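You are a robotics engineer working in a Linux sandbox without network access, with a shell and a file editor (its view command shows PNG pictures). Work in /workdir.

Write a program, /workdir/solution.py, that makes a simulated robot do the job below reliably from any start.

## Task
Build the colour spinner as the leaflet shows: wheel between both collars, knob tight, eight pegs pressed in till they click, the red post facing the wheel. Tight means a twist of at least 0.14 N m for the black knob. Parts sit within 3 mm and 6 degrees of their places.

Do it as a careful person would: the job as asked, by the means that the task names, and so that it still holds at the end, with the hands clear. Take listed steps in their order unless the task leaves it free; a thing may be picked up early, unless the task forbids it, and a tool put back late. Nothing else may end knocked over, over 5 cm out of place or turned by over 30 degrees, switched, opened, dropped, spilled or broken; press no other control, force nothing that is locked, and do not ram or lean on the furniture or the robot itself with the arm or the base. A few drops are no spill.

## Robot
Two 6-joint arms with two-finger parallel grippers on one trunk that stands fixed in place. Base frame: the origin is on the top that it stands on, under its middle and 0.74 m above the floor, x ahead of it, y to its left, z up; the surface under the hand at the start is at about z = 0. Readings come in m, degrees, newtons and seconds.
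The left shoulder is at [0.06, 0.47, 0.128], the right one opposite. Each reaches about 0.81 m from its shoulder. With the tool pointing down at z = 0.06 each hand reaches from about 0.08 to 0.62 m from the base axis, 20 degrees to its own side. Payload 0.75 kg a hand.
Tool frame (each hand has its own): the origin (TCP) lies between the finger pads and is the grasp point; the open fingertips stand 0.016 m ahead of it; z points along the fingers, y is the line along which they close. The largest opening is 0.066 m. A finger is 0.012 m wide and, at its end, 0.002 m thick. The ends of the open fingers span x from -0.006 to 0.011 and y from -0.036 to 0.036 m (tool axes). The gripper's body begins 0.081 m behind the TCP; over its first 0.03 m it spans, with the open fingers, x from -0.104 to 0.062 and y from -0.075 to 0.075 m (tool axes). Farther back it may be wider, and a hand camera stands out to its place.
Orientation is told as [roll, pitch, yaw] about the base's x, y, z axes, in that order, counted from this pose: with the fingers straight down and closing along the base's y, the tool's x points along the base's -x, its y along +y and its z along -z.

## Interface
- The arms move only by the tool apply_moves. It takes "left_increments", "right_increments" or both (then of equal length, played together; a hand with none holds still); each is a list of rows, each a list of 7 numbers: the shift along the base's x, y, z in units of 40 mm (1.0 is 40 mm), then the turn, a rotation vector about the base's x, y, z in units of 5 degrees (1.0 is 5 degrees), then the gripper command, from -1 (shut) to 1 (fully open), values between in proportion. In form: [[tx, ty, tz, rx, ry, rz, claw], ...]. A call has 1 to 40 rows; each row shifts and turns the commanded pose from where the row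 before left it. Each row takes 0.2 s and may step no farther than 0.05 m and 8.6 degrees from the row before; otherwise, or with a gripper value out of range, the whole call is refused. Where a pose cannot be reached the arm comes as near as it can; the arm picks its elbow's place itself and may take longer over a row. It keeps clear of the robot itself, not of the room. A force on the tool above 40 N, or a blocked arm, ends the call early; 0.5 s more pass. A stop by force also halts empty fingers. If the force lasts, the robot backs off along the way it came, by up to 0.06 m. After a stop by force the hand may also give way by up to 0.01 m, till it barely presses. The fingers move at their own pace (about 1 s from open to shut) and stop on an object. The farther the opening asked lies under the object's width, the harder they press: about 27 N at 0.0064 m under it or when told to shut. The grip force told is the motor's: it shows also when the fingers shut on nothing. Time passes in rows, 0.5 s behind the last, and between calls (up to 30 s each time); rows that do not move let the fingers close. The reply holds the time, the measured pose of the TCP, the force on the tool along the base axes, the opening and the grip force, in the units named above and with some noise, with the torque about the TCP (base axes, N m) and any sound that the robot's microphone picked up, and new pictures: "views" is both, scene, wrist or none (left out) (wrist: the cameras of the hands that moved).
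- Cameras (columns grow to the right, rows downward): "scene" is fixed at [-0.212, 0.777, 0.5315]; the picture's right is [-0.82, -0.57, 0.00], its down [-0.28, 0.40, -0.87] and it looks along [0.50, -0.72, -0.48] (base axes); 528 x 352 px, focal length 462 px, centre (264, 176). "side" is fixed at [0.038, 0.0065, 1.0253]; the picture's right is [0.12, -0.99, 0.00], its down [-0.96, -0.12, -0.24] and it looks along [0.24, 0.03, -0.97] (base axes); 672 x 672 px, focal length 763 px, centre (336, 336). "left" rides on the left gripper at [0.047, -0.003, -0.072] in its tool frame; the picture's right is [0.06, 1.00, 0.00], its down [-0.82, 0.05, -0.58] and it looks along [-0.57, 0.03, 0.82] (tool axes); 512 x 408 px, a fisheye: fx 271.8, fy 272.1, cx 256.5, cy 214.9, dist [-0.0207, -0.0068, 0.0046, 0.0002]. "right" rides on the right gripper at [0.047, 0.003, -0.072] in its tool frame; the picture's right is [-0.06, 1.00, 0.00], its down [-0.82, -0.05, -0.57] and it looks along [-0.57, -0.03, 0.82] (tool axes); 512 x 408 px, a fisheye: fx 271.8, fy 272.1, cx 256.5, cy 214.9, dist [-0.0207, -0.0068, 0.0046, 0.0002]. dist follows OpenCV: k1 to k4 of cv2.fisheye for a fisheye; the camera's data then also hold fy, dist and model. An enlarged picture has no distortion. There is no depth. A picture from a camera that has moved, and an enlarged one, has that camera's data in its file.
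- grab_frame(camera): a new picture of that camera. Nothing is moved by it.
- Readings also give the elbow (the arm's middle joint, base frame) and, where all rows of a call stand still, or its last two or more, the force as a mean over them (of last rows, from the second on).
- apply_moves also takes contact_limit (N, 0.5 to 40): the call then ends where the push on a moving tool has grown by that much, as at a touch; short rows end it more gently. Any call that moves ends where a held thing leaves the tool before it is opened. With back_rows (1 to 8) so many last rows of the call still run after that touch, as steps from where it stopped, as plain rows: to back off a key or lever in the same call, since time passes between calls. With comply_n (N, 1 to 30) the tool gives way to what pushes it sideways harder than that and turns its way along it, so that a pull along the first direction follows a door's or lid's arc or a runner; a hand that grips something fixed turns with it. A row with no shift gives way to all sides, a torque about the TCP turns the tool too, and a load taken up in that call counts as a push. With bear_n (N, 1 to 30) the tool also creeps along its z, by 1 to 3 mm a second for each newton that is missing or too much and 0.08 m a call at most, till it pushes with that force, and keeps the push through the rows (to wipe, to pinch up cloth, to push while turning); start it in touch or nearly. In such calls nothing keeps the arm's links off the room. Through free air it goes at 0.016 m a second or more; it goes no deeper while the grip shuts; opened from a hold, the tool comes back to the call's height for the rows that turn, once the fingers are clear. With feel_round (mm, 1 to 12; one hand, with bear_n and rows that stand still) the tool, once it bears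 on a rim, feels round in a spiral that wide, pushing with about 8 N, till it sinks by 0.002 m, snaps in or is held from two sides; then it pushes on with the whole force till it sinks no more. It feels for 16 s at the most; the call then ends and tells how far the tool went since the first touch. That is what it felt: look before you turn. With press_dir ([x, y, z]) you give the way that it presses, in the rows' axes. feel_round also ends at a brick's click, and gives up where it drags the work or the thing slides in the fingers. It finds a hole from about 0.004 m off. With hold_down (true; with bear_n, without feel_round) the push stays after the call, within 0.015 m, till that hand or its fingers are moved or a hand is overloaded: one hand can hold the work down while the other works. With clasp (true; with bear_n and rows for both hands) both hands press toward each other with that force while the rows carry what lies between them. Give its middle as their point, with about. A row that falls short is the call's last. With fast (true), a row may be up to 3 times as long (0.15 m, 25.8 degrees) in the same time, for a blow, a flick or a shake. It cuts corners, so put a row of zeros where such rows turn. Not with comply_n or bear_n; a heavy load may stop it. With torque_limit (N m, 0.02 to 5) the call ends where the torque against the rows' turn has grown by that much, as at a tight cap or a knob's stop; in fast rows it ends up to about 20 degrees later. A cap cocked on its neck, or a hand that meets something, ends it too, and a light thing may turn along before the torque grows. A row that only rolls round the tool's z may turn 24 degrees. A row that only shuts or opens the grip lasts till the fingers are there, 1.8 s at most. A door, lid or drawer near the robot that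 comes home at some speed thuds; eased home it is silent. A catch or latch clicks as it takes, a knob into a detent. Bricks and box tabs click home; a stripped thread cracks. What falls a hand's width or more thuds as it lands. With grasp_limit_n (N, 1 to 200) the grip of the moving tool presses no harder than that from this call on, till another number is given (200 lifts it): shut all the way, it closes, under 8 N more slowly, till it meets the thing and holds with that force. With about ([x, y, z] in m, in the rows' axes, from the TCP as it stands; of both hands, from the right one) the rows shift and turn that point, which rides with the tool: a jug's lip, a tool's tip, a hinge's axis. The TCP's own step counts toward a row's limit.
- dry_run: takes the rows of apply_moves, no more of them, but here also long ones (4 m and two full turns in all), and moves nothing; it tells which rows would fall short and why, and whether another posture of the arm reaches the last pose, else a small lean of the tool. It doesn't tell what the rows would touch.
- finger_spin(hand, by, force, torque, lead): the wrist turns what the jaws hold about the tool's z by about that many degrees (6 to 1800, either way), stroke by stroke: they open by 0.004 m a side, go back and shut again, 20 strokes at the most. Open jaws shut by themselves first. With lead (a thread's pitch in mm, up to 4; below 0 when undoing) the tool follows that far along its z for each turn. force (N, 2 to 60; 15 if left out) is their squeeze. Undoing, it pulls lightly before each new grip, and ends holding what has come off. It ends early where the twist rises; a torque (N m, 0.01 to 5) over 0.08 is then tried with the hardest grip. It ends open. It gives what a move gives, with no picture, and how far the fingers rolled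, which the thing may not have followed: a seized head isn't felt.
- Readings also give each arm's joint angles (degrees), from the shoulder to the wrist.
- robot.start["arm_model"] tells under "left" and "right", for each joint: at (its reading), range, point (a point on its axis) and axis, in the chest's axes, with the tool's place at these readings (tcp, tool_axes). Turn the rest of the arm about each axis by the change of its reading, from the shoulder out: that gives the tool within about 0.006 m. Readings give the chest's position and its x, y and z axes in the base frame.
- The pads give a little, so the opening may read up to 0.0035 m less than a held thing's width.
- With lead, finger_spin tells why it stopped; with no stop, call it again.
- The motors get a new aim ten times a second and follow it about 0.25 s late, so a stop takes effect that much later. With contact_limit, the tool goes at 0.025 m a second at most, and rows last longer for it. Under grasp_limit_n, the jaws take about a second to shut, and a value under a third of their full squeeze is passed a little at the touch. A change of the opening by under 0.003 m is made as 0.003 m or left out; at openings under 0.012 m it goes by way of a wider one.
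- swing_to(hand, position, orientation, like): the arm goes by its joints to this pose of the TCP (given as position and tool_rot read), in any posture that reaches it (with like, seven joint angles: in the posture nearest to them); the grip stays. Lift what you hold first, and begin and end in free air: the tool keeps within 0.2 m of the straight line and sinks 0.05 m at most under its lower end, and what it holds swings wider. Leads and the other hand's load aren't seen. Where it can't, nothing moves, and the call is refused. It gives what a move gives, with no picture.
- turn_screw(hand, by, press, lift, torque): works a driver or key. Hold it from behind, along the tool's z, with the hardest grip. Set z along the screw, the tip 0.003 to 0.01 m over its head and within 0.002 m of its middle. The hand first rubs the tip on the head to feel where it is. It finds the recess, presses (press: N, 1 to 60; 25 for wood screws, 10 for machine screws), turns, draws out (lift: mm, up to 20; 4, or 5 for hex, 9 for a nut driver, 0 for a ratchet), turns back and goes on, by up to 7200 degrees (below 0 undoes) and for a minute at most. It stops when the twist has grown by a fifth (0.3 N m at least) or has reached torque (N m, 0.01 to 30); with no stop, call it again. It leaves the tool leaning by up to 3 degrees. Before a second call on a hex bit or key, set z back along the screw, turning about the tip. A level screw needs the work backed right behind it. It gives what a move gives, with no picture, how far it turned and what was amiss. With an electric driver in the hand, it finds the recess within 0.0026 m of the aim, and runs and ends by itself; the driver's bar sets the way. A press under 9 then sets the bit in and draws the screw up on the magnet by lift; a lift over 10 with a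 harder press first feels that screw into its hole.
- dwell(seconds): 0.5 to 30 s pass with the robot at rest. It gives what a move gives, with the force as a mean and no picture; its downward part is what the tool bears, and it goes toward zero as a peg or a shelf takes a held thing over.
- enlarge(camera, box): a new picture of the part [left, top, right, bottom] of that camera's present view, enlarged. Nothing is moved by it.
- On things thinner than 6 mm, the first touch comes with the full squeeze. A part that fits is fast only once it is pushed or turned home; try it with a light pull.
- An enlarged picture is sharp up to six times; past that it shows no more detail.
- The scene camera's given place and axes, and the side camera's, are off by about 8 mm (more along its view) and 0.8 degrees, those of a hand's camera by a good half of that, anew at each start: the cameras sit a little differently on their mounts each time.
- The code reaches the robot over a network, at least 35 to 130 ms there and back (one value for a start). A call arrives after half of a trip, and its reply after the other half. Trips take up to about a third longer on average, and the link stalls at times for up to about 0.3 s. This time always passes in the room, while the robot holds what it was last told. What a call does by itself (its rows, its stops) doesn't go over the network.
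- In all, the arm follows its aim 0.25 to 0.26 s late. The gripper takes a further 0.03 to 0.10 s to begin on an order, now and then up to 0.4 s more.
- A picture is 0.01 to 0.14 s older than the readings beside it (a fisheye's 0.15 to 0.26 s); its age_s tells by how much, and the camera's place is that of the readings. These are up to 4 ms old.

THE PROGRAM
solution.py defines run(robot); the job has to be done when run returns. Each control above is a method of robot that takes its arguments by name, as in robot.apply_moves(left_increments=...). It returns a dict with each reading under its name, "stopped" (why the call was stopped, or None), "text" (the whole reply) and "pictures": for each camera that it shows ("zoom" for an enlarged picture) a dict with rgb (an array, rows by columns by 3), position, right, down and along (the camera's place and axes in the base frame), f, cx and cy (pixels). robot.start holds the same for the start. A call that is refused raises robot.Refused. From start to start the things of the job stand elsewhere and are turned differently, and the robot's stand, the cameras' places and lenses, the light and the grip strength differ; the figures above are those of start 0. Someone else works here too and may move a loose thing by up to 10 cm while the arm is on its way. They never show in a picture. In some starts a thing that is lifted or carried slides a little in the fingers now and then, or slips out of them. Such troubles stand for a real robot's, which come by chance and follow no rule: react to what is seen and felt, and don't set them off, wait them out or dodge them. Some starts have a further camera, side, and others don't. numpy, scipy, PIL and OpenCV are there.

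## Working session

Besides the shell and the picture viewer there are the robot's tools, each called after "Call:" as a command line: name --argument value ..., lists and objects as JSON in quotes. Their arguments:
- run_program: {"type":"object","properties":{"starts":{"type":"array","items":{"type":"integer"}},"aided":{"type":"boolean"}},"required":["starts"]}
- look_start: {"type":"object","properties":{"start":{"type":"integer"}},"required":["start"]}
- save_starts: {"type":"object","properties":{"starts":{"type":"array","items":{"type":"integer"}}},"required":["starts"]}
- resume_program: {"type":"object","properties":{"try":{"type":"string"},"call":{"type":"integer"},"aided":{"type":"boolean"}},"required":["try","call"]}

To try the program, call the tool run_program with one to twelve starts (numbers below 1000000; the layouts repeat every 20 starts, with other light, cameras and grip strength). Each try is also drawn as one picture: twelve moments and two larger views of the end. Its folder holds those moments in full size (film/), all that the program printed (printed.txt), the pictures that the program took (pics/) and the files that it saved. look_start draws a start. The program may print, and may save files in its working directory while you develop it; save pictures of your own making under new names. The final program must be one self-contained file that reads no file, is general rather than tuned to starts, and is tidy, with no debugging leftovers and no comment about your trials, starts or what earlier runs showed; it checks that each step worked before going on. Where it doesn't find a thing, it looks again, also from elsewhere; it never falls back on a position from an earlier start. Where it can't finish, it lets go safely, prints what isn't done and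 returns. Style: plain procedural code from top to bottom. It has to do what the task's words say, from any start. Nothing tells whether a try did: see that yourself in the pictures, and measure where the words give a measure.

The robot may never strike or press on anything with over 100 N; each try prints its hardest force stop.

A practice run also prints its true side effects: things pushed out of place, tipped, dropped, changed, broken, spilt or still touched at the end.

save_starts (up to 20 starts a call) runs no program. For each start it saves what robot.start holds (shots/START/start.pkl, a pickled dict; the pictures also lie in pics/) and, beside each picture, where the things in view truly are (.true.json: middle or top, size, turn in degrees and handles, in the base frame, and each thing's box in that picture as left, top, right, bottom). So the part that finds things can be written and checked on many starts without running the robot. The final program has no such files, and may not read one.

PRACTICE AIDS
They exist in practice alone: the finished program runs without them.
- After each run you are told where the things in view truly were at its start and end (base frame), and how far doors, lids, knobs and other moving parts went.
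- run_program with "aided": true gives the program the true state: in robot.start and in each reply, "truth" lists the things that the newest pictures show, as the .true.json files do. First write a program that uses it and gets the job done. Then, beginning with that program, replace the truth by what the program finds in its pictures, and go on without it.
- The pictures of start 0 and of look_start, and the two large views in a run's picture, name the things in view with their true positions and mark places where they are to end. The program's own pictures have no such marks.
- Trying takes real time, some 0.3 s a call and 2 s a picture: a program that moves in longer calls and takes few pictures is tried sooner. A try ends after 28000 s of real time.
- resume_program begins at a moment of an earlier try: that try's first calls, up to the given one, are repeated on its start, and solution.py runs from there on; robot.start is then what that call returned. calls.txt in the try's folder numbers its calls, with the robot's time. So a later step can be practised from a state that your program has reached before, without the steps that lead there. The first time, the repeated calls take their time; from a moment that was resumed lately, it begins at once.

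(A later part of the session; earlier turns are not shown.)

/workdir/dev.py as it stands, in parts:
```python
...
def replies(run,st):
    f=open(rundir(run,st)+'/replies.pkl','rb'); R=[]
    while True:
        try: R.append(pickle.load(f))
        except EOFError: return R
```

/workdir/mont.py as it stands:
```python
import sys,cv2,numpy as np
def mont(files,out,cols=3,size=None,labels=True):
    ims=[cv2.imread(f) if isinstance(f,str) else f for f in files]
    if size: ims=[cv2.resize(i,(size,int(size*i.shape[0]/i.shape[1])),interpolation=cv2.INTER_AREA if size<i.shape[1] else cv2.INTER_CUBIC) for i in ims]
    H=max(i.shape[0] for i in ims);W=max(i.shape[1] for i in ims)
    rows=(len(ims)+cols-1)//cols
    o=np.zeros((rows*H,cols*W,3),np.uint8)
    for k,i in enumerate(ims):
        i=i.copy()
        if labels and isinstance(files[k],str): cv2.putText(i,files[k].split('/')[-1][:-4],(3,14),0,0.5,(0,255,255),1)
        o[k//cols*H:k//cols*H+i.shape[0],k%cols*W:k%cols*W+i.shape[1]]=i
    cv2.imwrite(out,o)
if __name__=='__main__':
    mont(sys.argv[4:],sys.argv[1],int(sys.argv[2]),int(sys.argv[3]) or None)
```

```bash
cd /workdir; for s in 13 15; do echo "=== $s"; grep -av "^  move" runs/024_start$s/log.txt | grep -a "CHECK\|TROUBLE\|STOP\|PICK\|spot post\|SHORT" | cut -c1-170 | awk '{ if ($0 != prev) print; prev=$0 }' | head -90; done
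```

```text
=== 13
CHECK 0 call 0
CHECK 1 call 11
   spot post [336.5 -46.7  51.7] [-0. -0.  1.] 90 0.60 col 0.65
PICK collar right lean 30 spin 300 yaw -60 merit 0.75 
CHECK 2 call 26
PICK wheel left lean 0 spin 345 yaw -20 merit 0.99 
CHECK 3 call 49
   spot post [337.3 -46.3  51.8] [-0. -0.  1.] -93 0.63 col 0.65
   spot post [282.1  24.1  61.4] [-0. -0.  1.] 90 0.48 col 0.21
PICK collar right lean 30 spin 90 yaw -270 merit 0.79 
CHECK 4 call 63
   spot post [337.8 -46.4  51.9] [-0. -0.  1.] 91 0.66 col 0.65
   spot post [282.3  24.1  61.5] [-0. -0.  1.] 90 0.50 col 0.23
PICK knob right lean 15 spin 0 yaw 12 merit 0.90 relay
   spot post [339.6 -44.8  52. ] [-0. -0.  1.] -2 1.00 col 1.00
PICK knob left lean 0 spin 255 yaw -77 merit 0.97 
STOP stopped in row 14 (left hand): the torque grew by the amount asked; the commanded pose is now the measured one stopped in row 14 (left hand): the torque grew by the 
CHECK 5 call 170
   spot post [337.7 -45.6  51.9] [-0. -0.  1.] 89 0.62 col 0.65
   spot post [283.1  23.9  61.5] [-0. -0.  1.] 90 0.50 col 0.21
PICK peg right lean 15 spin 30 yaw 30 merit 0.91 
CHECK 6 call 189
   spot post [336.6 -46.9  52.1] [-0. -0.  1.] 89 0.60 col 0.65
PICK peg right lean 15 spin 30 yaw 30 merit 0.93 
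CHECK 7 call 218
   spot post [336.3 -47.   52.1] [ 0. -0.  1.] 90 0.59 col 0.62
   spot post [283.2  23.8  61.7] [-0. -0.  1.] 86 0.61 col 0.29
PICK peg left lean 30 spin 270 yaw -90 merit 0.48 
TROUBLE the peg does not snap in
CHECK 8 call 303
PICK peg right lean 15 spin 60 yaw 60 merit 0.98 
CHECK 9 call 324
PICK peg right lean 15 spin 60 yaw 60 merit 0.99 
CHECK 10 call 354
PICK peg right lean 15 spin 60 yaw 60 merit 0.99 
CHECK 11 call 373
PICK peg right lean 15 spin 60 yaw 60 merit 0.98 
CHECK 12 call 392
   spot post [336.4 -47.8  52.4] [ 0. -0.  1.] 90 0.48 col 0.33
PICK peg right lean 15 spin 60 yaw 60 merit 0.99 
CHECK 13 call 413
   spot post [336.4 -47.9  52.4] [ 0. -0.  1.] 3 0.60 col 0.77
PICK post right lean 5 spin 0 yaw 3 merit 0.91 
TROUBLE the post is not where it was
   spot post [337.2 -47.3  52.4] [ 0. -0.  1.] 2 0.46 col 0.81
   spot post [337.8 -46.8  52.5] [ 0. -0.  1.] 2 0.61 col 0.96
PICK post right lean 5 spin 0 yaw 2 merit 0.91 
TROUBLE the post is not where it was
   spot post [336.9 -47.8  52.4] [ 0. -0.  1.] -86 0.52 col 0.52
   spot post [338.  -47.1  52.5] [ 0. -0.  1.] 3 0.64 col 0.96
PICK post right lean 5 spin 0 yaw 3 merit 0.91 
TROUBLE the post is not where it was
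   spot post [336.3 -47.7  52.4] [ 0. -0.  1.] -88 0.50 col 0.54
   spot post [337.9 -47.2  52.5] [ 0. -0.  1.] 3 0.59 col 0.96
TROUBLE no loose post is to be found within reach
   spot post [337.1 -47.8  52.4] [ 0. -0.  1.] -88 0.48 col 0.52
   spot post [338.1 -47.3  52.4] [ 0. -0.  1.] 3 0.61 col 0.98
PICK post right lean 5 spin 0 yaw 3 merit 0.91 
TROUBLE the post is not where it was
   spot post [337.6 -47.9  52.4] [ 0. -0.  1.] 88 0.45 col 0.35
   spot post [336.5 -47.7  52.4] [ 0. -0.  1.] 2 0.49 col 0.77
   spot post [337.7 -47.   52.5] [ 0. -0.  1.] 3 0.61 col 0.96
PICK post right lean 5 spin 0 yaw 3 merit 0.91 
TROUBLE the post is not where it was
=== 15
CHECK 0 call 0
CHECK 1 call 11
   spot post [336.1 -47.9  52.3] [-0. -0.  1.] 2 0.86 col 0.65
PICK collar right lean 35 spin 180 yaw -180 merit 0.74 
CHECK 2 call 27
PICK wheel left lean 0 spin 0 yaw -14 merit 1.00 
CHECK 3 call 46
   spot post [337.5 -47.7  52.5] [-0. -0.  1.] 91 0.55 col 0.62
PICK collar left lean 25 spin 285 yaw -75 merit 0.86 
TROUBLE the fingers missed the collar
   spot post [337.8 -47.9  52.6] [-0. -0.  1.] 2 0.57 col 0.48
PICK collar left lean 25 spin 285 yaw -75 merit 0.87 
CHECK 4 call 75
PICK knob right lean 20 spin 15 yaw 5 merit 0.85 relay
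PICK knob left lean 0 spin 270 yaw -95 merit 0.95 
STOP stopped in row 10 (left hand): the torque grew by the amount asked; the commanded pose is now the measured one stopped in row 10 (left hand): the torque grew by the 
CHECK 5 call 182
PICK peg right lean 15 spin 30 yaw 30 merit 0.89 
CHECK 6 call 214
PICK peg right lean 15 spin 30 yaw 30 merit 0.92 
CHECK 7 call 234
PICK peg right lean 15 spin 45 yaw 45 merit 0.91 
CHECK 8 call 253
PICK peg right lean 15 spin 60 yaw 60 merit 0.98 
CHECK 9 call 274
PICK peg right lean 15 spin 60 yaw 60 merit 0.98 
CHECK 10 call 295
PICK peg right lean 15 spin 60 yaw 60 merit 0.99 
TROUBLE the peg is not seen in the fingers
PICK peg right lean 15 spin 60 yaw 60 merit 0.99 
TROUBLE the peg is not seen in the fingers
PICK peg right lean 15 spin 60 yaw 60 merit 0.99 
CHECK 11 call 349
PICK peg right lean 15 spin 60 yaw 60 merit 0.98 
CHECK 12 call 369
PICK peg right lean 15 spin 60 yaw 60 merit 0.99 
CHECK 13 call 390
   spot post [336.8 -45.5  52.9] [-0. -0.  1.] -178 0.45 col 0.21
   spot post [377.2 -41.2   6.9] [1.  0.1 0. ] 96 0.64 col 0.58
PICK post right lean 95 spin 270 yaw 6 merit 0.44 relay
TROUBLE the post is not where it was
   spot post [377.8 -40.7   7. ] [1.  0.1 0. ] 96 0.62 col 0.58
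PICK post right lean 95 spin 270 yaw 6 merit 0.46 relay
TROUBLE the post is not where it was
   spot post [377.1 -40.9   6.9] [1.  0.1 0. ] 96 0.66 col 0.58
PICK post right lean 95 spin 270 yaw 6 merit 0.47 relay
TROUBLE the post is not where it was
   spot post [377.2 -40.6   6.9] [1.  0.1 0. ] 96 0.68 col 0.58
PICK post right lean 95 spin 270 yaw 6 merit 0.46 relay
TROUBLE the post is not where it was
   spot post [372.2 -41.7   6.9] [-1.  -0.1  0. ] 7 0.64 col 1.00
   spot post [377.4 -50.7  21.8] [ 1.  -0.1  0. ] -96 0.59 col 0.65
TROUBLE no loose post is to be found within reach
   spot post [378.  -41.9   6.9] [1.  0.1 0. ] -176 0.66 col 0.92
PICK post right lean 95 spin 180 yaw 4 merit 0.62 relay
TROUBLE the post is not where it was
```

```bash
cd /workdir; cat show.py; cat dev.py; cat pegstat.py
```

```text
# show.py run start n1,n2,... [cols size last box]
from dev import *
run,st=sys.argv[1:3]; ns=[int(v) for v in sys.argv[3].split(',')]; a=sys.argv[4:]+['']*4
cols=int(a[0] or 3); size=int(a[1] or 660); last=int(a[2] or 1); box=[int(v) for v in a[3].split(',')] if a[3] else [0,0,512,408]
s=max(2,int(np.ceil(size/(box[2]-box[0])))); I=[]
for n in ns:
    sh=getshot(run,st,n)
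    if last<0: sh['marks']=[]
    im=drawn(sh,s,max(last,0))[box[1]*s:box[3]*s,box[0]*s:box[2]*s].copy(); cv2.putText(im,str(n),(5,30),0,1,(0,255,255),2); I.append(im)
mont(I,'v/a.png',cols,size)
import sys,types,pickle,numpy as np,cv2,glob
from mont import mont
np.set_printoptions(precision=2,suppress=True,linewidth=220)
def source(): return ''.join(open(f).read() for f in sorted(glob.glob('/workdir/src/*.py')))
S=types.ModuleType('S'); S.DEBUG=None
open('/tmp/S.py','w').write(source())
exec(compile(source(),'/tmp/S.py','exec'),S.__dict__)
globals().update({k:v for k,v in S.__dict__.items() if not k.startswith('__')})
def dbg(shot,frame,points,visible,hits): shot.setdefault('marks',[]).append((S.project(shot,S.carry(frame,points)),visible,hits))
S.DEBUG=dbg; S.LOG=print; S.KEEP=lambda *a:0
def drawn(shot,s=2,last=None,gamma=.7):
    im=cv2.resize(np.clip(255*(shot['plain'][:,:,::-1]/200.)**gamma,0,255).astype(np.uint8),None,fx=s,fy=s,interpolation=cv2.INTER_CUBIC)
    for uv,vis,hit in shot.get('marks',[])[-last if last else 0:]:
        for u,v,h in zip(uv,vis,hit): cv2.circle(im,tuple(int(c) for c in np.clip(((u+.5)*s-.5)*16,-1e5,1e5)),16,(0,255,0) if h else (0,0,255) if v else (255,128,0),-1,cv2.LINE_AA,4)
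    return im
def dataset(st,run='006'):
    out,pics,tr=pickle.load(open(f'/workdir/runs/{run}_start{st}/data.pkl','rb')); V=[]
    for h,d,png,r,cmd in pics:
        d=dict(d); d['rgb']=cv2.imdecode(png,1)[:,:,::-1].copy(); d['h']=h; d['r']=r; d['cmd']=cmd; V.append(S.prepared(d))
    return V,tr
def rundir(run,st): return glob.glob(f'/workdir/runs/{int(run):03d}_start{st}')[0]
def getshot(run,st,n):
    d=pickle.load(open(f'{rundir(run,st)}/shot{n:03d}.pkl','rb')); d['rgb']=cv2.imdecode(d['png'],1)[:,:,::-1].copy(); return S.prepared(d)
def replay(run,st,n):
    sh=getshot(run,st,n); side,P,a,t=sh['state']; S.job['doubt']=P; S.arms.clear(); S.arms.update(a); S.things.clear(); S.things.update(t); sh['marks']=[]; S.job.update(sh.get('job',{}))
    arm=a[side]
    if arm['mount'] is None: S.calibrate_fingers(side,sh)
    sh.update(side=side,reading=arm['reading'])
    for patch in S.finger_patches(arm['opening']): S.cover(sh,S.carry(inv(arm['mount']),patch))
    S.job.setdefault('bare',set()); S.job.setdefault('left_at',None); S.job.setdefault('done',1)
    for k in ('collar','knob','peg','post'): S.job.setdefault('loose',{}).setdefault(k,[])
    return sh
STS=[0,1,2,3,5,6,9,10,13,16]
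def replies(run,st):
    f=open(rundir(run,st)+'/replies.pkl','rb'); R=[]
    while True:
        try: R.append(pickle.load(f))
        except EOFError: return R
import re,glob,sys,numpy as np
np.set_printoptions(precision=1,suppress=True,linewidth=200)
A=lambda s: np.array(s.split(),float)
run=sys.argv[1]; verbose=len(sys.argv)>2; rows=[]
for d in sorted(glob.glob(f'/workdir/runs/{run}_start*'),key=lambda d:int(d.split('start')[1])):
    st=d.split('start')[1]; t=open(d+'/log.txt').read(); s=''
    parts=t.split('  LAND ')
    for before,p in zip(parts,parts[1:]):
        m=re.match(r'(\S+) (\S+) \[(.*?)\]',p); pr=re.findall(r'PRESS (\d+) \[(.*?)\] \[(.*?)\] (\w+)',p)
        if not pr: continue
        hv=A(re.findall(r'hover miss \[(.*?)\]',before)[-1]); sw=re.search(r'SWEPT \[(.*?)\]',p); res=re.search(r'RESIDUAL \[(.*?)\]',p)
        ok=pr[-1][3]=='True'; rows.append((st,float(m[1]),float(m[2]),hv,A(m[3]),A(sw[1]) if sw else None,int(pr[-1][0]),A(pr[-1][1]),ok,A(res[1]) if res else None))
        s+=('B' if sw else 'a')+('+' if ok else '-')+' '
        if verbose and st in sys.argv[2:]: print('  ',*rows[-1])
    R=[r[9] for r in rows if r[0]==st and r[9] is not None]
    print(st,s,'residual',np.median(R,0) if R else '')
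for sw in (0,5):
    r=[x for x in rows if (x[2]>0)==(sw>0)]; print('sweep',sw,sum(x[8] for x in r),len(r))
```

```bash
cd /workdir; grep -av "^  move" runs/024_start13/log.txt | awk '/CHECK 13/{f=1} f' | cut -c1-200 | head -24; echo; grep -a "SHOT\|CHECK\|PICK\|spot post" runs/024_start15/log.txt | cut -c1-100 | awk '/CHECK 5/{f=1} f' | tr '\n' ';' | cut -c1-3000
```

```text
CHECK 13 call 413
SHOT 162 left
see base 0.96 129 [ 0.3 -0.9  0. ] [-0.  -0.   0.3] at [286.2 116.9   0.1] -91.4 err [ 0.5 -0.5  0.2 -1.1  0.7 -2.4]
   seated post [-0.   0.  -0.1] 0.00 0.00
SHOT 163 right
see board 1.00 231 [ 0.3 -0.3 -0.1] [0. 0. 0.] at [ 288.1 -132.9    0.2] -90.0 err [-0.3 -0.  -0.1  0.6  0.9  4.4]
SHOT 164 left
see base 0.95 117 [ 0.2  0.1 -0.1] [0.  0.  0.2] at [286.4 116.7   0.1] -91.3 err [ 0.5 -0.5  0.2 -1.1  0.7 -2.4]
SHOT 165 right
   spot post [336.4 -47.9  52.4] [ 0. -0.  1.] 3 0.60 col 0.77
PICK post right lean 5 spin 0 yaw 3 merit 0.91 
SHOT 166 right
see board 0.77 95 [ 0.2 -0.2 -0. ] [ 0.  0. -0.] at [ 287.8 -133.2    0.2] -90.0 err [-0.3 -0.  -0.1  0.6  0.9  4.4]
   refit post [336.5 -46.7  14.4] [ 0. -0.  1.] 0.52
TROUBLE the post is not where it was
SHOT 167 left
see base 0.96 128 [-0.  -0.2 -0. ] [-0. -0. -0.] at [286.2 116.8   0.1] -91.3 err [ 0.5 -0.5  0.2 -1.1  0.7 -2.4]
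   seated post [-0.1 -0.3  0.4] 0.00 0.00
SHOT 168 right
see board 1.00 231 [-0.4  0.1 -0.1] [0.  0.  0.1] at [ 288.  -132.8    0.2] -90.0 err [-0.3 -0.  -0.1  0.6  0.9  4.4]
SHOT 169 left
see base 0.94 114 [-0.1  0.3  0. ] [0. 0. 0.] at [286.5 116.8   0.1] -91.3 err [ 0.5 -0.5  0.2 -1.1  0.7 -2.4]
SHOT 170 right
   spot post [337.2 -47.3  52.4] [ 0. -0.  1.] 2 0.46 col 0.81

CHECK 5 call 182;SHOT 60 right;SHOT 61 right;PICK peg right lean 15 spin 30 yaw 30 merit 0.89 ;SHOT 62 right;SHOT 63 right;SHOT 64 right;SHOT 65 right;SHOT 66 right;SHOT 67 right;SHOT 68 right;SHOT 69 right;SHOT 70 right;SHOT 71 right;SHOT 72 right;SHOT 73 right;CHECK 6 call 214;SHOT 74 right;SHOT 75 right;SHOT 76 right;SHOT 77 right;PICK peg right lean 15 spin 30 yaw 30 merit 0.92 ;SHOT 78 right;SHOT 79 right;SHOT 80 right;SHOT 81 right;SHOT 82 right;SHOT 83 right;CHECK 7 call 234;SHOT 84 right;SHOT 85 right;SHOT 86 right;SHOT 87 right;PICK peg right lean 15 spin 45 yaw 45 merit 0.91 ;SHOT 88 right;SHOT 89 right;SHOT 90 right;SHOT 91 right;SHOT 92 right;CHECK 8 call 253;SHOT 93 right;SHOT 94 right;SHOT 95 right;SHOT 96 right;PICK peg right lean 15 spin 60 yaw 60 merit 0.98 ;SHOT 97 right;SHOT 98 right;SHOT 99 right;SHOT 100 right;SHOT 101 right;SHOT 102 right;SHOT 103 right;CHECK 9 call 274;SHOT 104 right;SHOT 105 right;SHOT 106 right;SHOT 107 right;PICK peg right lean 15 spin 60 yaw 60 merit 0.98 ;SHOT 108 right;SHOT 109 right;SHOT 110 right;SHOT 111 right;SHOT 112 right;SHOT 113 right;SHOT 114 right;CHECK 10 call 295;SHOT 115 right;SHOT 116 right;SHOT 117 right;SHOT 118 right;PICK peg right lean 15 spin 60 yaw 60 merit 0.99 ;SHOT 119 right;SHOT 120 right;SHOT 121 right;SHOT 122 right;SHOT 123 right;SHOT 124 right;SHOT 125 right;SHOT 126 right;SHOT 127 right;SHOT 128 right;PICK peg right lean 15 spin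 60 yaw 60 merit 0.99 ;SHOT 129 right;SHOT 130 right;SHOT 131 right;SHOT 132 right;SHOT 133 right;SHOT 134 right;SHOT 135 right;SHOT 136 right;SHOT 137 right;PICK peg right lean 15 spin 60 yaw 60 merit 0.99 ;SHOT 138 right;SHOT 139 right;SHOT 140 right;SHOT 141 right;SHOT 142 right;CHECK 11 call 349;SHOT 143 right;SHOT 144 right;SHOT 145 right;SHOT 146 right;PICK peg right lean 15 spin 60 yaw 60 merit 0.98 ;SHOT 147 right;SHOT 148 right;SHOT 149 right;SHOT 150 right;SHOT 151 right;SHOT 152 right;CHECK 12 call 369;SHOT 153 right;SHOT 154 right;SHOT 155 right;SHOT 156 right;PICK peg right lean 15 spin 60 yaw 60 merit 0.99 ;SHOT 157 right;SHOT 158 right;SHOT 159 right;SHOT 160 right;SHOT 161 right;SHOT 162 right;SHOT 163 right;CHECK 13 call 390;SHOT 164 left;SHOT 165 right;   spot post [336.8 -45.5  52.9] [-0. -0.  1.] -178 0.45 col 0.21;SHOT 166 left;SHOT 167 right;   spot post [377.2 -41.2   6.9] [1.  0.1 0. ] 96 0.64 col 0.58;PICK post right lean 95 spin 270 yaw 6 merit 0.44 relay;SHOT 168 right;SHOT 169 left;SHOT 170 right;SHOT 171 left;SHOT 172 right;   spot post [377.8 -40.7   7. ] [1.  0.1 0. ] 96 0.62 col 0.58;PICK post right lean 95 spin 270 yaw 6 merit 0.46 relay;SHOT 173 right;SHOT 174 left;SHOT 175 right;SHOT 176 left;SHOT 177 right;   spot post [377.1 -40.9   6.9] [1.  0.1 0. ] 96 0.66 col 0.58;PICK post right lean 95 spin 270 yaw 6 merit 0.47 relay;SHOT 178 right;SHOT 179 left;SHOT 180 right;SHOT 181 left;SHOT 182 right;   spot post [377.2 -40.6   6.9] [1.  0.1 0. ] 96 0.68 col 0.58;PICK post right lean 95 spin 270 yaw 6 merit 0.46 relay;
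```

```bash
cd /workdir; grep -a "SHOT\|CHECK\|PICK\|spot post" runs/024_start13/log.txt | cut -c1-40 | awk '/CHECK 1 /{f=1} f' | tr '\n' ';' | sed 's/SHOT //g' | cut -c1-1500;  python3 show.py 24 13 8,57,165,166 2 800 1; cp v/a.png v/b.png; python3 show.py 24 15 8,61,165,168 2 800 1
```

```text
CHECK 1 call 11;10 right;11 right;   spot post [336.5 -46.7  51.7] [-0. -0;PICK collar right lean 30 spin 300 yaw -;12 right;13 right;14 right;15 right;16 right;17 right;18 right;CHECK 2 call 26;19 left;20 left;PICK wheel left lean 0 spin 345 yaw -20 ;21 left;22 left;23 left;24 right;25 right;26 right;27 right;28 left;29 left;CHECK 3 call 49;30 right;31 right;   spot post [337.3 -46.3  51.8] [-0. -0;   spot post [282.1  24.1  61.4] [-0. -0;PICK collar right lean 30 spin 90 yaw -2;32 right;33 right;34 right;35 right;36 right;37 right;CHECK 4 call 63;38 left;39 right;   spot post [337.8 -46.4  51.9] [-0. -0;   spot post [282.3  24.1  61.5] [-0. -0;PICK knob right lean 15 spin 0 yaw 12 me;40 right;41 right;42 right;43 right;44 right;45 left;   spot post [339.6 -44.8  52. ] [-0. -0;PICK knob left lean 0 spin 255 yaw -77 m;46 left;47 left;48 left;49 left;50 left;51 left;52 left;CHECK 5 call 170;53 right;54 right;   spot post [337.7 -45.6  51.9] [-0. -0;   spot post [283.1  23.9  61.5] [-0. -0;PICK peg right lean 15 spin 30 yaw 30 me;55 right;56 right;57 right;58 right;59 right;60 right;61 right;62 right;CHECK 6 call 189;63 right;64 right;65 right;66 right;   spot post [336.6 -46.9  52.1] [-0. -0;PICK peg right lean 15 spin 30 yaw 30 me;67 right;68 right;69 right;70 right;71 right;72 right;73 right;74 right;75 right;76 right;CHECK 7 call 218;77 right;78 right;79 right;80 right;   spot post [336.3 -47.   52.1] [ 0. -0;   spot post [283.2  23.8  61.7] [-0. -0;PICK peg left lean 30 sp
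```

View /workdir/v/b.png

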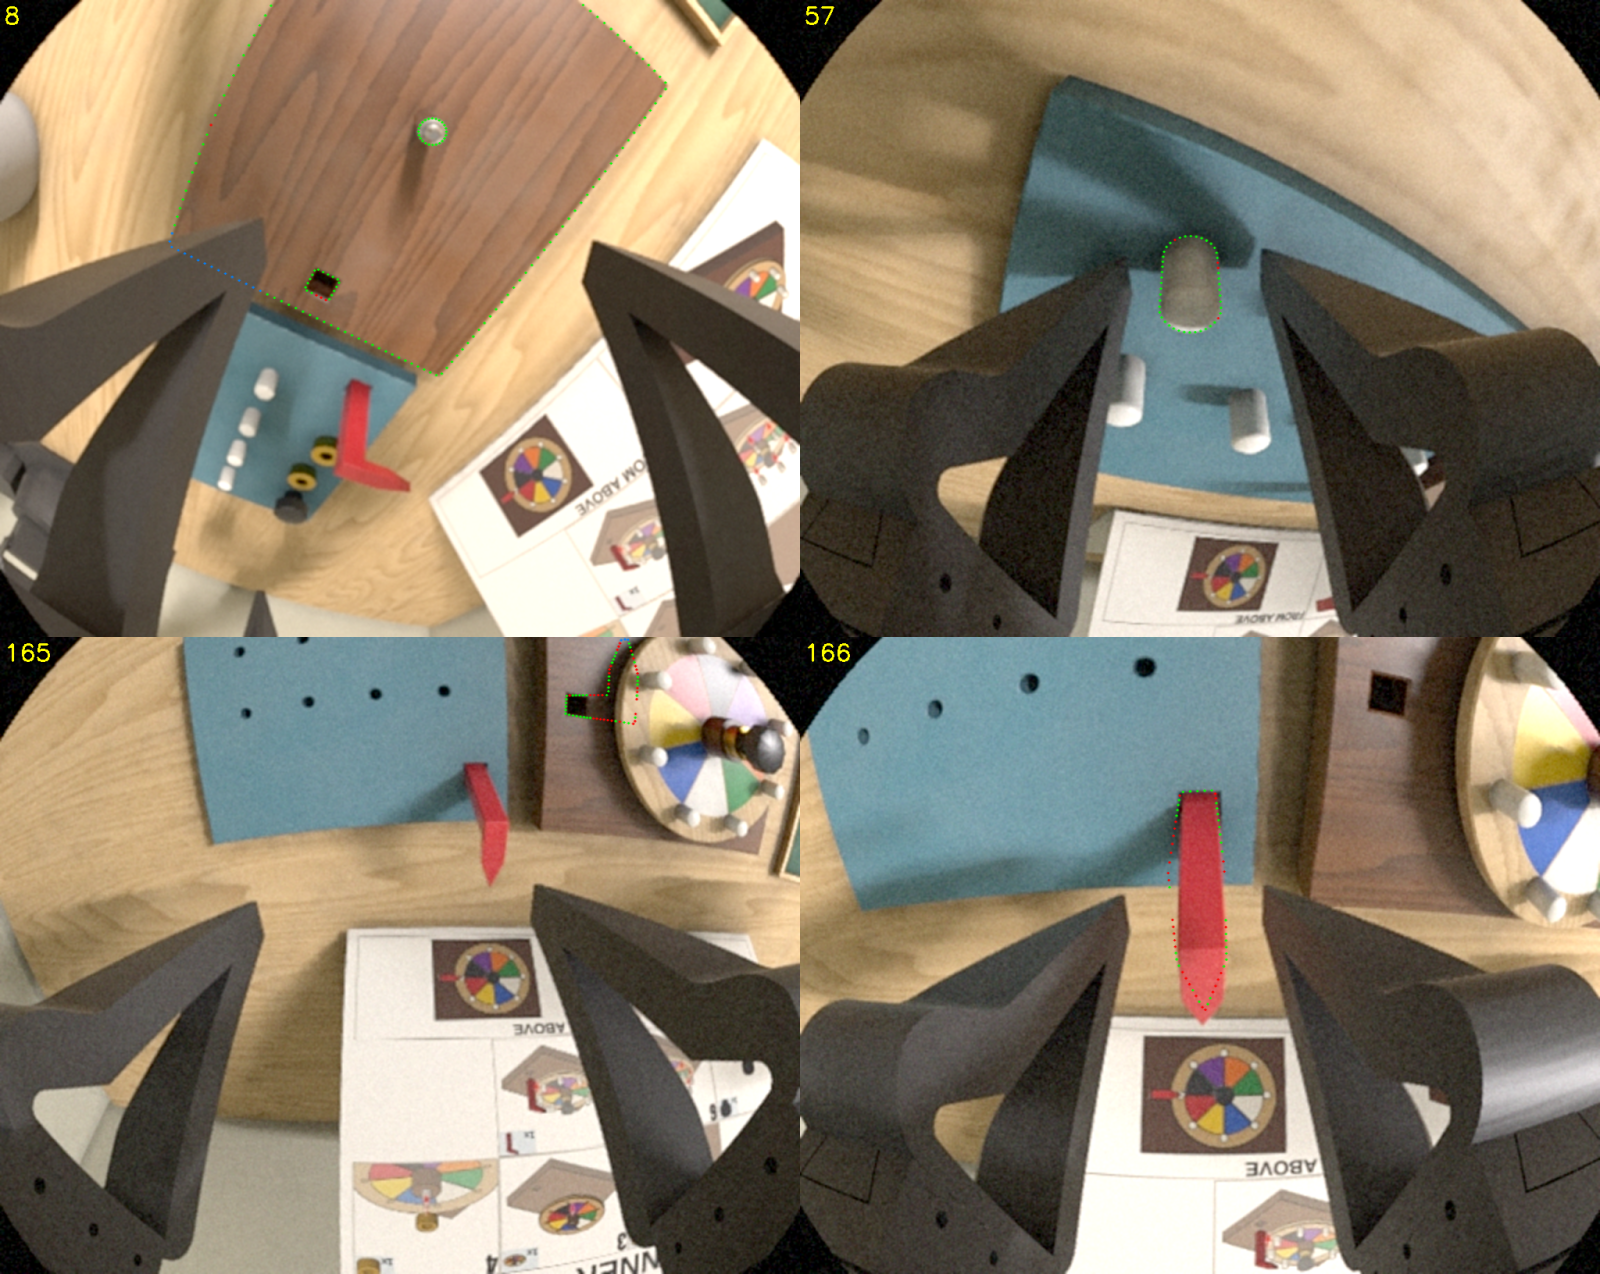

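View /workdir/v/a.png

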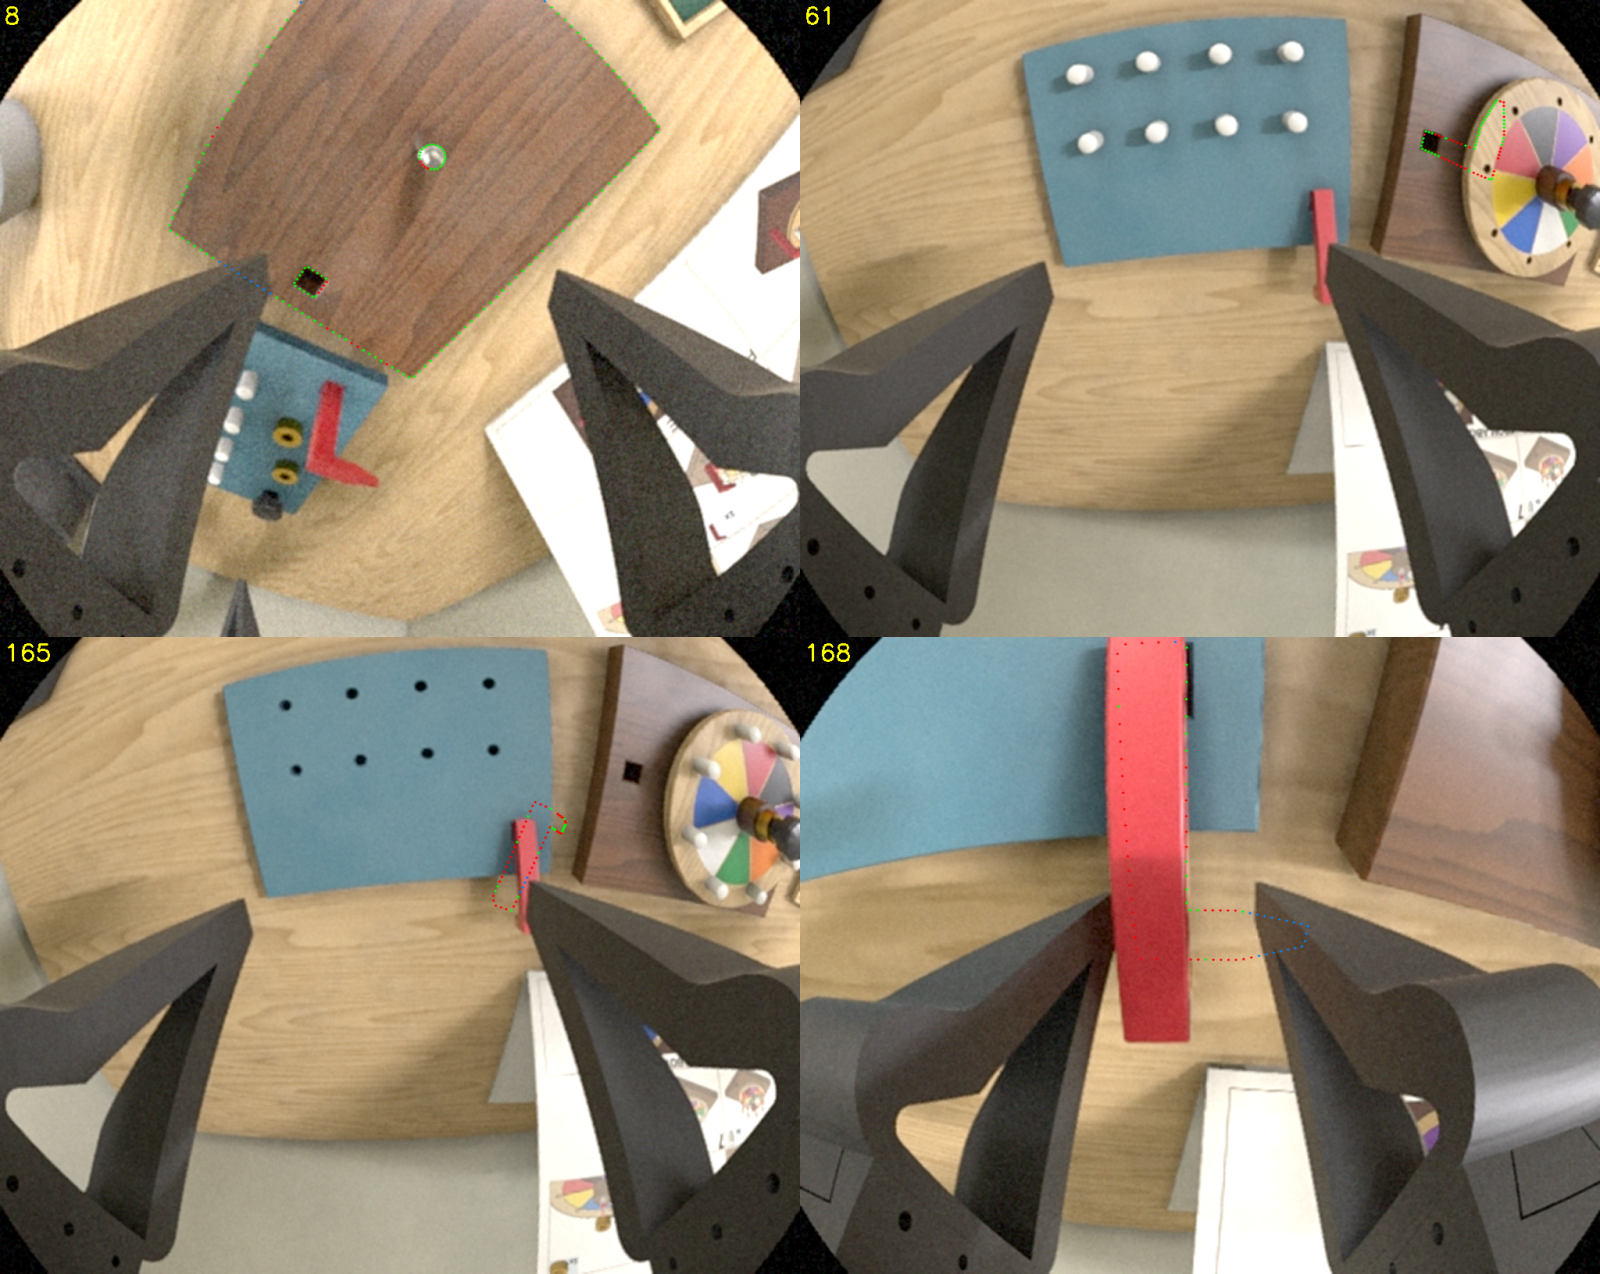

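```bash
cd /workdir; cat > t38.py <<'E'
from dev import *
for st in (0,5,6,7,9,12,13,14,15,17,18,19):
    R=replies(24,st); last=None; out=[]
    for n,name,k,a,r in R:
        for t in r.get('truth',[]) or []:
            if 'post' in t['name'] and 'leaf' not in t['name']:
                v=(tuple(np.round(np.array(t['centre'])*1000).astype(int).tolist()),round(t['tilt']))
                if last is None or np.abs(np.subtract(v[0],last[0])).max()>1 or abs(v[1]-last[1])>1: out.append((n,round(r['clock']),*v)); last=v
    print(st,out[:9])
E
python3 t38.py
```

```text
0 [(1, 1, (358, -46, 45), 0), (373, 962, (358, -45, 75), 1), (374, 966, (230, 112, 163), 1), (375, 970, (232, 112, 71), 1), (377, 975, (232, 114, 71), 2), (378, 977, (232, 113, 54), 2), (379, 978, (233, 114, 48), 3), (384, 982, (233, 112, 49), 0)]
5 [(1, 1, (316, -49, 45), 0), (328, 850, (318, -50, 45), 0), (380, 976, (318, -51, 75), 0), (381, 983, (285, -47, 160), 0), (382, 987, (284, -47, 61), 0), (384, 990, (285, -48, 50), 0), (385, 991, (285, -47, 46), 0), (410, 1062, (285, -48, 74), 0), (411, 1069, (204, 123, 160), 1)]
6 [(1, 1, (358, -46, 45), 0), (369, 957, (356, -46, 76), 0), (370, 961, (342, -30, 158), 1), (371, 965, (340, -32, 61), 0), (372, 967, (341, -30, 49), 0), (373, 968, (341, -31, 45), 0), (380, 990, (339, -30, 45), 1), (381, 992, (339, -28, 74), 1), (382, 998, (170, 156, 161), 0)]
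7 [(1, 1, (344, -40, 45), 0), (320, 857, (342, -40, 45), 0), (388, 1022, (342, -40, 75), 0), (389, 1026, (275, 58, 161), 0), (390, 1030, (274, 57, 71), 0), (391, 1032, (274, 57, 67), 2), (392, 1035, (275, 58, 69), 1), (393, 1036, (276, 60, 64), 2), (394, 1041, (275, 58, 49), 2)]
9 [(1, 1, (358, -46, 45), 0), (310, 814, (358, -48, 45), 0), (352, 912, (355, -49, 75), 0), (353, 917, (340, -30, 160), 0), (354, 920, (340, -32, 62), 0), (355, 922, (340, -31, 50), 0), (356, 923, (341, -32, 45), 0), (363, 944, (339, -31, 45), 0), (364, 947, (340, -31, 76), 0)]
12 [(1, 1, (355, -52, 45), 0)]
13 [(1, 1, (358, -46, 45), 0), (228, 623, (368, -47, 40), 17)]
14 [(1, 1, (358, -146, 45), 0), (450, 1068, (359, -146, 76), 0), (451, 1072, (176, 9, 161), 1), (452, 1075, (178, 9, 71), 1), (454, 1079, (178, 8, 56), 1), (455, 1081, (178, 8, 49), 1)]
15 [(1, 1, (354, -44, 45), 0), (52, 148, (359, -44, 43), 9), (55, 156, (352, -46, 45), 5), (56, 157, (357, -44, 43), 7), (57, 160, (364, -42, 40), 18), (64, 185, (367, -43, 36), 26), (65, 188, (368, -42, 37), 28), (66, 190, (372, -42, 12), 71)]
17 [(1, 1, (345, -46, 45), 0), (343, 891, (345, -46, 75), 1), (344, 897, (313, 208, 160), 0), (345, 901, (313, 208, 71), 1), (347, 905, (311, 207, 57), 1), (348, 906, (311, 207, 49), 1)]
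18 [(1, 1, (358, -46, 45), 0)]
19 [(1, 1, (358, -46, 45), 0), (283, 745, (357, -48, 45), 0), (343, 895, (356, -48, 74), 0), (344, 903, (387, 143, 162), 1), (345, 906, (387, 143, 71), 1), (347, 911, (385, 141, 72), 1), (348, 913, (385, 142, 56), 0), (349, 914, (385, 142, 49), 1)]
```

```bash
cd /workdir; for s in 7 14 15; do echo "== $s"; grep -av "^  move" runs/024_start$s/log.txt | grep -a -B9 -A3 "peg is not seen" | cut -c1-190; done
```

```text
== 7
  PRESS 12 [ 0.2 -1.4  5.2] [-2.2 -4.7 18. ] False
  PRESS 15 [ 0.3 -1.4  5. ] [-0.9 -3.8 19.8] False
  PRESS 18 [ 0.3 -1.3  4.9] [-0.6 -0.6 21.4] False
SHOT 133 right
   held peg 0.70 [-0.7 -1.7 -4.3] [-11.5   3.    0. ] in tool [ 7.3  0.  24.2] world [244.4  84.8  58.5] [-1.1 11.7]
see wheel 0.98 60 [ 0.1 -0.3  0.1] [-0.1 -0.  -0.2] at [272.1 151.5  36.6] -158.4 err [-2.6  0.  -0.2  6.4  0.9 -5.6]
   hover miss [-2.9 -0.2 -6.5]
SHOT 134 right
   held peg 0.39 [ 0.6 -1.  -1.2] [ 0.5 -0.2 -0. ] in tool [ 7.3  0.  24.2] world [243.8  88.   64. ] [ 0.4 -0.1]
TROUBLE the peg is not seen in the fingers
SHOT 135 right
see wheel 0.88 121 [-0.1 -0.1 -0.1] [0.  0.1 0.2] at [272.1 151.7  36.5] -158.7 err [-2.6  0.  -0.2  6.4  0.9 -5.6]
sectors [ 0.9 -0.3  0.1 -0.2 -0.1  0.1 -0.4 -0.2]
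== 14
   hover miss [ 0.2 -0.1 -0.3]
  LAND 0.6 0 [ 0.  -0.2  6.5] [0.1 0.9 0.5]
  PRESS 4 [ 0.3 -0.3  5. ] [-1.3 -3.  12.5] False
  PRESS 8 [ 0.5 -0.3  4.8] [-2.2 -3.7 15.6] False
  PRESS 12 [ 0.7 -0.5  4.2] [-2.  -3.  17.4] False
  PRESS 15 [ 0.8 -0.6  2.3] [-0.3 -0.9 18.6] False
  PRESS 18 [ 0.3 -0.7 -2.3] [ 0.4  1.4 15.6] False
SHOT 106 right
   held peg 0.38 [-1.4 -1.2 -0. ] [-8.2  8.3 -0. ] in tool [ 4.4 -0.2 20.1] world [231.5 -31.1  64.5] [-0.2  0.5]
TROUBLE the peg is not seen in the fingers
SHOT 107 right
see wheel 0.97 177 [ 0.   0.1 -0.3] [-0.  -0.  -0.1] at [262.2  30.3  35.7] 105.4 err [ 0.7  0.1 -0.6 -1.5  0.9  0.8]
sectors [ 1.  -0.3 -0.3 -0.1  0.2 -0.2 -0.1 -0.1]
== 15
   held peg 0.77 [-0.2 -0.2  0. ] [-1.1  0.8 -0. ] in tool [ 5.7 -0.1 20. ] world [270.7  77.   64.4] [0.7 1.4]
see wheel 0.98 64 [-0.3 -0.3 -0. ] [-0.   0.  -0.1] at [300.6 140.7  36.2] 155.2 err [-0.6 -0.1 -0.4 -0.   1.  -1. ]
   hover miss [-1.   0.5 -0.3]
SHOT 125 right
   held peg 0.66 [-1.8 -2.5 -5. ] [-10.2   5.9   0. ] in tool [10.   0.4 24. ] world [270.1  75.8  57.8] [ 4.7 10.8]
see wheel 1.00 54 [-0.1 -0.2  0.1] [ 0.   0.1 -0.3] at [300.8 140.8  36.2] 154.9 err [-0.6 -0.1 -0.4 -0.   1.  -1. ]
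   hover miss [-2.6  0.1 -6.9]
SHOT 126 right
   held peg 0.29 [-2.4 -3.6 -5.3] [-11.6   6.7  -0. ] in tool [10.   0.4 24. ] world [271.   77.2  65.7] [-0.5 -0. ]
TROUBLE the peg is not seen in the fingers
SHOT 127 right
see wheel 0.97 139 [ 0.1 -0.3  0. ] [-0.  -0.   0.3] at [300.8 141.1  36.3] 155.2 err [-0.6 -0.1 -0.4 -0.   1.  -1. ]
sectors [ 1.  -0.3 -0.1 -0.2  0.3  0.1 -0.4 -0.3]
--
   held peg 0.66 [-2.2 -2.5 -4.8] [-10.5   6.2  -0. ] in tool [10.   0.7 24. ] world [269.6  74.4  59.9] [ 5.1 10.9]
see wheel 0.98 53 [-0.2 -0.1  0. ] [ 0.   0.  -0.1] at [300.6 140.6  36.2] 155.1 err [-0.6 -0.1 -0.3 -0.   1.  -1. ]
   hover miss [-3.7  0.2 -4.7]
SHOT 134 right
   held peg 0.54 [-1.9 -3.1 -5.6] [-10.9   6.3   0. ] in tool [15.8  0.8 27.3] world [269.7  74.9  58.5] [ 5.4 11.3]
see wheel 0.97 74 [-0.  -0.6 -0.1] [ 0.1 -0.   0.5] at [300.9 141.1  36.2] 155.1 err [-0.6 -0.1 -0.3 -0.   1.  -1. ]
   hover miss [-3.9  0.3 -6.2]
SHOT 135 right
   held peg 0.20 [ 0.   0.2 -4.3] [ 0.2 -0.1 -0. ] in tool [15.8  0.8 27.3] world [271.   77.5  64. ] [-0.2  0.2]
TROUBLE the peg is not seen in the fingers
SHOT 136 right
see wheel 0.98 139 [ 0.   0.5 -0.1] [-0.1  0.  -0.3] at [300.6 140.7  36.1] 155.3 err [-0.6 -0.1 -0.3 -0.   1.  -1. ]
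sectors [ 1.  -0.3 -0.2 -0.3  0.3  0.1 -0.4 -0.3]
```

```bash
cd /workdir; python3 pegstat.py 024 | head -13; grep -a "left the tool" runs/*/log.txt | cut -c1-160
```

```text
0 a+ a+ a- a+ a- a+ a+ a- a- a+ a+ a+  residual 
5 a+ a+ a- a+ a+ a- a+ a+ a- a+ a+  residual 
6 a- a+ a- a+ a+ a+ a+ a+ a+ a- a+  residual 
7 a- a+ a+ a- a+ a- a+ a+ a+ a- a+ a+  residual 
9 a+ a+ a+ a+ a+ a- a+ a+ a+  residual 
12  residual 
13 a+ a- a+ a- a- a- a- a- a- a+ a+ a- a+ a+ a+ a+  residual 
14 a+ a+ a- a- a+ a- a- a+ a+ a+ a+ a+  residual 
15 a- a- a+ a+ a+ a+ a+ a+ a+ a+  residual 
17 a- a+ a+ a+ a+ a+ a+ a+ a+  residual 
18  residual 
19 a- a+ a+ a+ a+ a+ a+ a+ a+  residual 
sweep 0 80 111
runs/023_start14/log.txt:STOP stopped in row 4 (left hand): the held thing left the tool; the commanded pose is now the measured one stopped in row 4 (left hand
runs/023_start4/log.txt:STOP stopped in row 6 (right hand): the held thing left the tool; the commanded pose is now the measured one stopped in row 6 (right han
runs/024_start14/log.txt:STOP stopped in row 7 (right hand): the held thing left the tool; the commanded pose is now the measured one stopped in row 7 (right ha
runs/024_start14/log.txt:STOP stopped in row 11 (right hand): the held thing left the tool; the commanded pose is now the measured one stopped in row 11 (right 
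runs/024_start14/log.txt:STOP stopped in row 5 (right hand): the held thing left the tool; the commanded pose is now the measured one stopped in row 5 (right ha
runs/024_start14/log.txt:STOP stopped in row 12 (right hand): the held thing left the tool; the commanded pose is now the measured one stopped in row 12 (right 
runs/024_start14/log.txt:STOP stopped in row 1 (right hand): the held thing left the tool; the commanded pose is now the measured one stopped in row 1 (right ha
runs/024_start18/log.txt:STOP stopped in row 21 (right hand): the held thing left the tool; the commanded pose is now the measured one stopped in row 21 (right 
```

```bash
cd /workdir; grep -a "" runs/024_start14/log.txt | grep -a -A22 "PRESS 12 \[ 0.7 -0.5  4.2\]" | sed 's/miss.*w 0/ w 0/' | cut -c1-220; echo; grep -av "^  move" runs/024_start14/log.txt | grep -a "STOP\|TROUBLE\|PICK\|CHECK\|STROKE" | cut -c1-130 | head -70
```

```text
  PRESS 12 [ 0.7 -0.5  4.2] [-2.  -3.  17.4] False
  move r 794.6 [231.6 -30.4  69.4]  w 0.0119 21.9 
  PRESS 15 [ 0.8 -0.6  2.3] [-0.3 -0.9 18.6] False
  move r 795.6 [231.5 -30.9  64.8]  w 0.0119 22.2 
  PRESS 18 [ 0.3 -0.7 -2.3] [ 0.4  1.4 15.6] False
  move r 796.6 [232.3 -29.9  68.1]  w 0.0119 22.3 
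  move r 797.9 [232.7 -29.5  84. ]  w 0.0119 21.8 
  move r 800.3 [231.5 -30.1  85.1]  w 0.0119 21.9 
SHOT 106 right
   held peg 0.38 [-1.4 -1.2 -0. ] [-8.2  8.3 -0. ] in tool [ 4.4 -0.2 20.1] world [231.5 -31.1  64.5] [-0.2  0.5]
TROUBLE the peg is not seen in the fingers
  move l 801.5 [359.9 382.5 198.1]  w 0.0659 0.0 
  move r 803.7 [232.2 -29.4 146.9]  w 0.0119 21.9 
  move r 805.7 [241.9  -1.9 186. ]  w 0.0119 22.0 
SHOT 107 right
see wheel 0.97 177 [ 0.   0.1 -0.3] [-0.  -0.  -0.1] at [262.2  30.3  35.7] 105.4 err [ 0.7  0.1 -0.6 -1.5  0.9  0.8]
sectors [ 1.  -0.3 -0.3 -0.1  0.2 -0.2 -0.1 -0.1]
   peg 6 0.24 0.04
   peg 5 0.22 0.46
   peg 4 0.01 0.62
   putting 0.98
  move r 809.9 [ 280.  -254.8   48.7]  w 0.0119 21.9 
  move r 811.3 [ 280.1 -254.5   37.1]  w 0.0119 22.3 

CHECK 0 call 0
CHECK 1 call 12
PICK collar right lean 10 spin 45 yaw 45 merit 0.97 
CHECK 2 call 27
PICK wheel left lean 0 spin 315 yaw -30 merit 0.98 
CHECK 3 call 46
PICK collar right lean 15 spin 60 yaw 60 merit 0.94 
CHECK 4 call 61
PICK knob right lean 0 spin 15 yaw 31 merit 0.67 
  STROKE 0 0.09 [272.3  30.8 111.5]
  STROKE 1 0.10 [271.8  33.6 104.7]
  STROKE 2 0.05 [271.   34.9 106.4]
  STROKE 3 0.08 [270.9  35.4 107. ]
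  STROKE 4 0.09 [271.   35.5 105.9]
  STROKE 5 0.07 [270.9  34.7 106.8]
  STROKE 6 0.02 [270.6  34.  106.7]
  STROKE 7 0.06 [270.9  33.7 105.5]
STOP stopped in row 14 (right hand): the torque grew by the amount asked; the commanded pose is now the measured one stopped in ro
  STROKE 8 0.28 [274.7  26.9 106.4]
STOP stopped in row 7 (right hand): the held thing left the tool; the commanded pose is now the measured one stopped in row 7 (rig
  STROKE 9 0.00 [290.1  30.  112.5]
STOP stopped in row 11 (right hand): the held thing left the tool; the commanded pose is now the measured one stopped in row 11 (r
  STROKE 10 0.11 [287.7  23.2 112.4]
STOP stopped in row 5 (right hand): the held thing left the tool; the commanded pose is now the measured one stopped in row 5 (rig
  STROKE 11 0.02 [287.1  30.3 112.2]
STOP stopped in row 12 (right hand): the held thing left the tool; the commanded pose is now the measured one stopped in row 12 (r
  STROKE 12 0.15 [286.1  22.5 111.4]
STOP stopped in row 1 (right hand): the held thing left the tool; the commanded pose is now the measured one stopped in row 1 (rig
TROUBLE the knob is not tight
PICK knob left lean 0 spin 300 yaw -73 merit 0.98 
STOP stopped in row 3 (left hand): the torque grew by the amount asked; the commanded pose is now the measured one stopped in row 
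  STROKE 0 0.37 [263.1  33.5 100.6]
CHECK 5 call 224
PICK peg right lean 15 spin 285 yaw -75 merit 0.77 
CHECK 6 call 242
PICK peg right lean 0 spin 45 yaw 45 merit 0.99 
CHECK 7 call 262
PICK peg right lean 5 spin 30 yaw 30 merit 0.99 
CHECK 8 call 303
PICK peg right lean 10 spin 45 yaw 45 merit 0.99 
TROUBLE the peg is not seen in the fingers
PICK peg right lean 10 spin 45 yaw 45 merit 0.98 
CHECK 9 call 358
PICK peg right lean 10 spin 60 yaw 60 merit 0.98 
CHECK 10 call 379
PICK peg right lean 10 spin 45 yaw 45 merit 0.99 
CHECK 11 call 400
PICK peg right lean 10 spin 60 yaw 60 merit 0.99 
CHECK 12 call 421
PICK peg right lean 10 spin 45 yaw 45 merit 0.98 
CHECK 13 call 442
PICK post right lean -15 spin 0 yaw 2 merit 0.88 
CHECK 14 call 462
```

```bash
cd /workdir; python3 show.py 24 15 124,125,126 3 520 -1 180,130,340,290; cp v/a.png v/b.png; python3 show.py 24 7 132,133,134 3 520 -1 180,130,340,290; python3 -c "
import cv2,numpy as np
cv2.imwrite('v/a.png',np.vstack([cv2.imread('v/b.png'),cv2.imread('v/a.png')]))"
```

```text
(no output)
```

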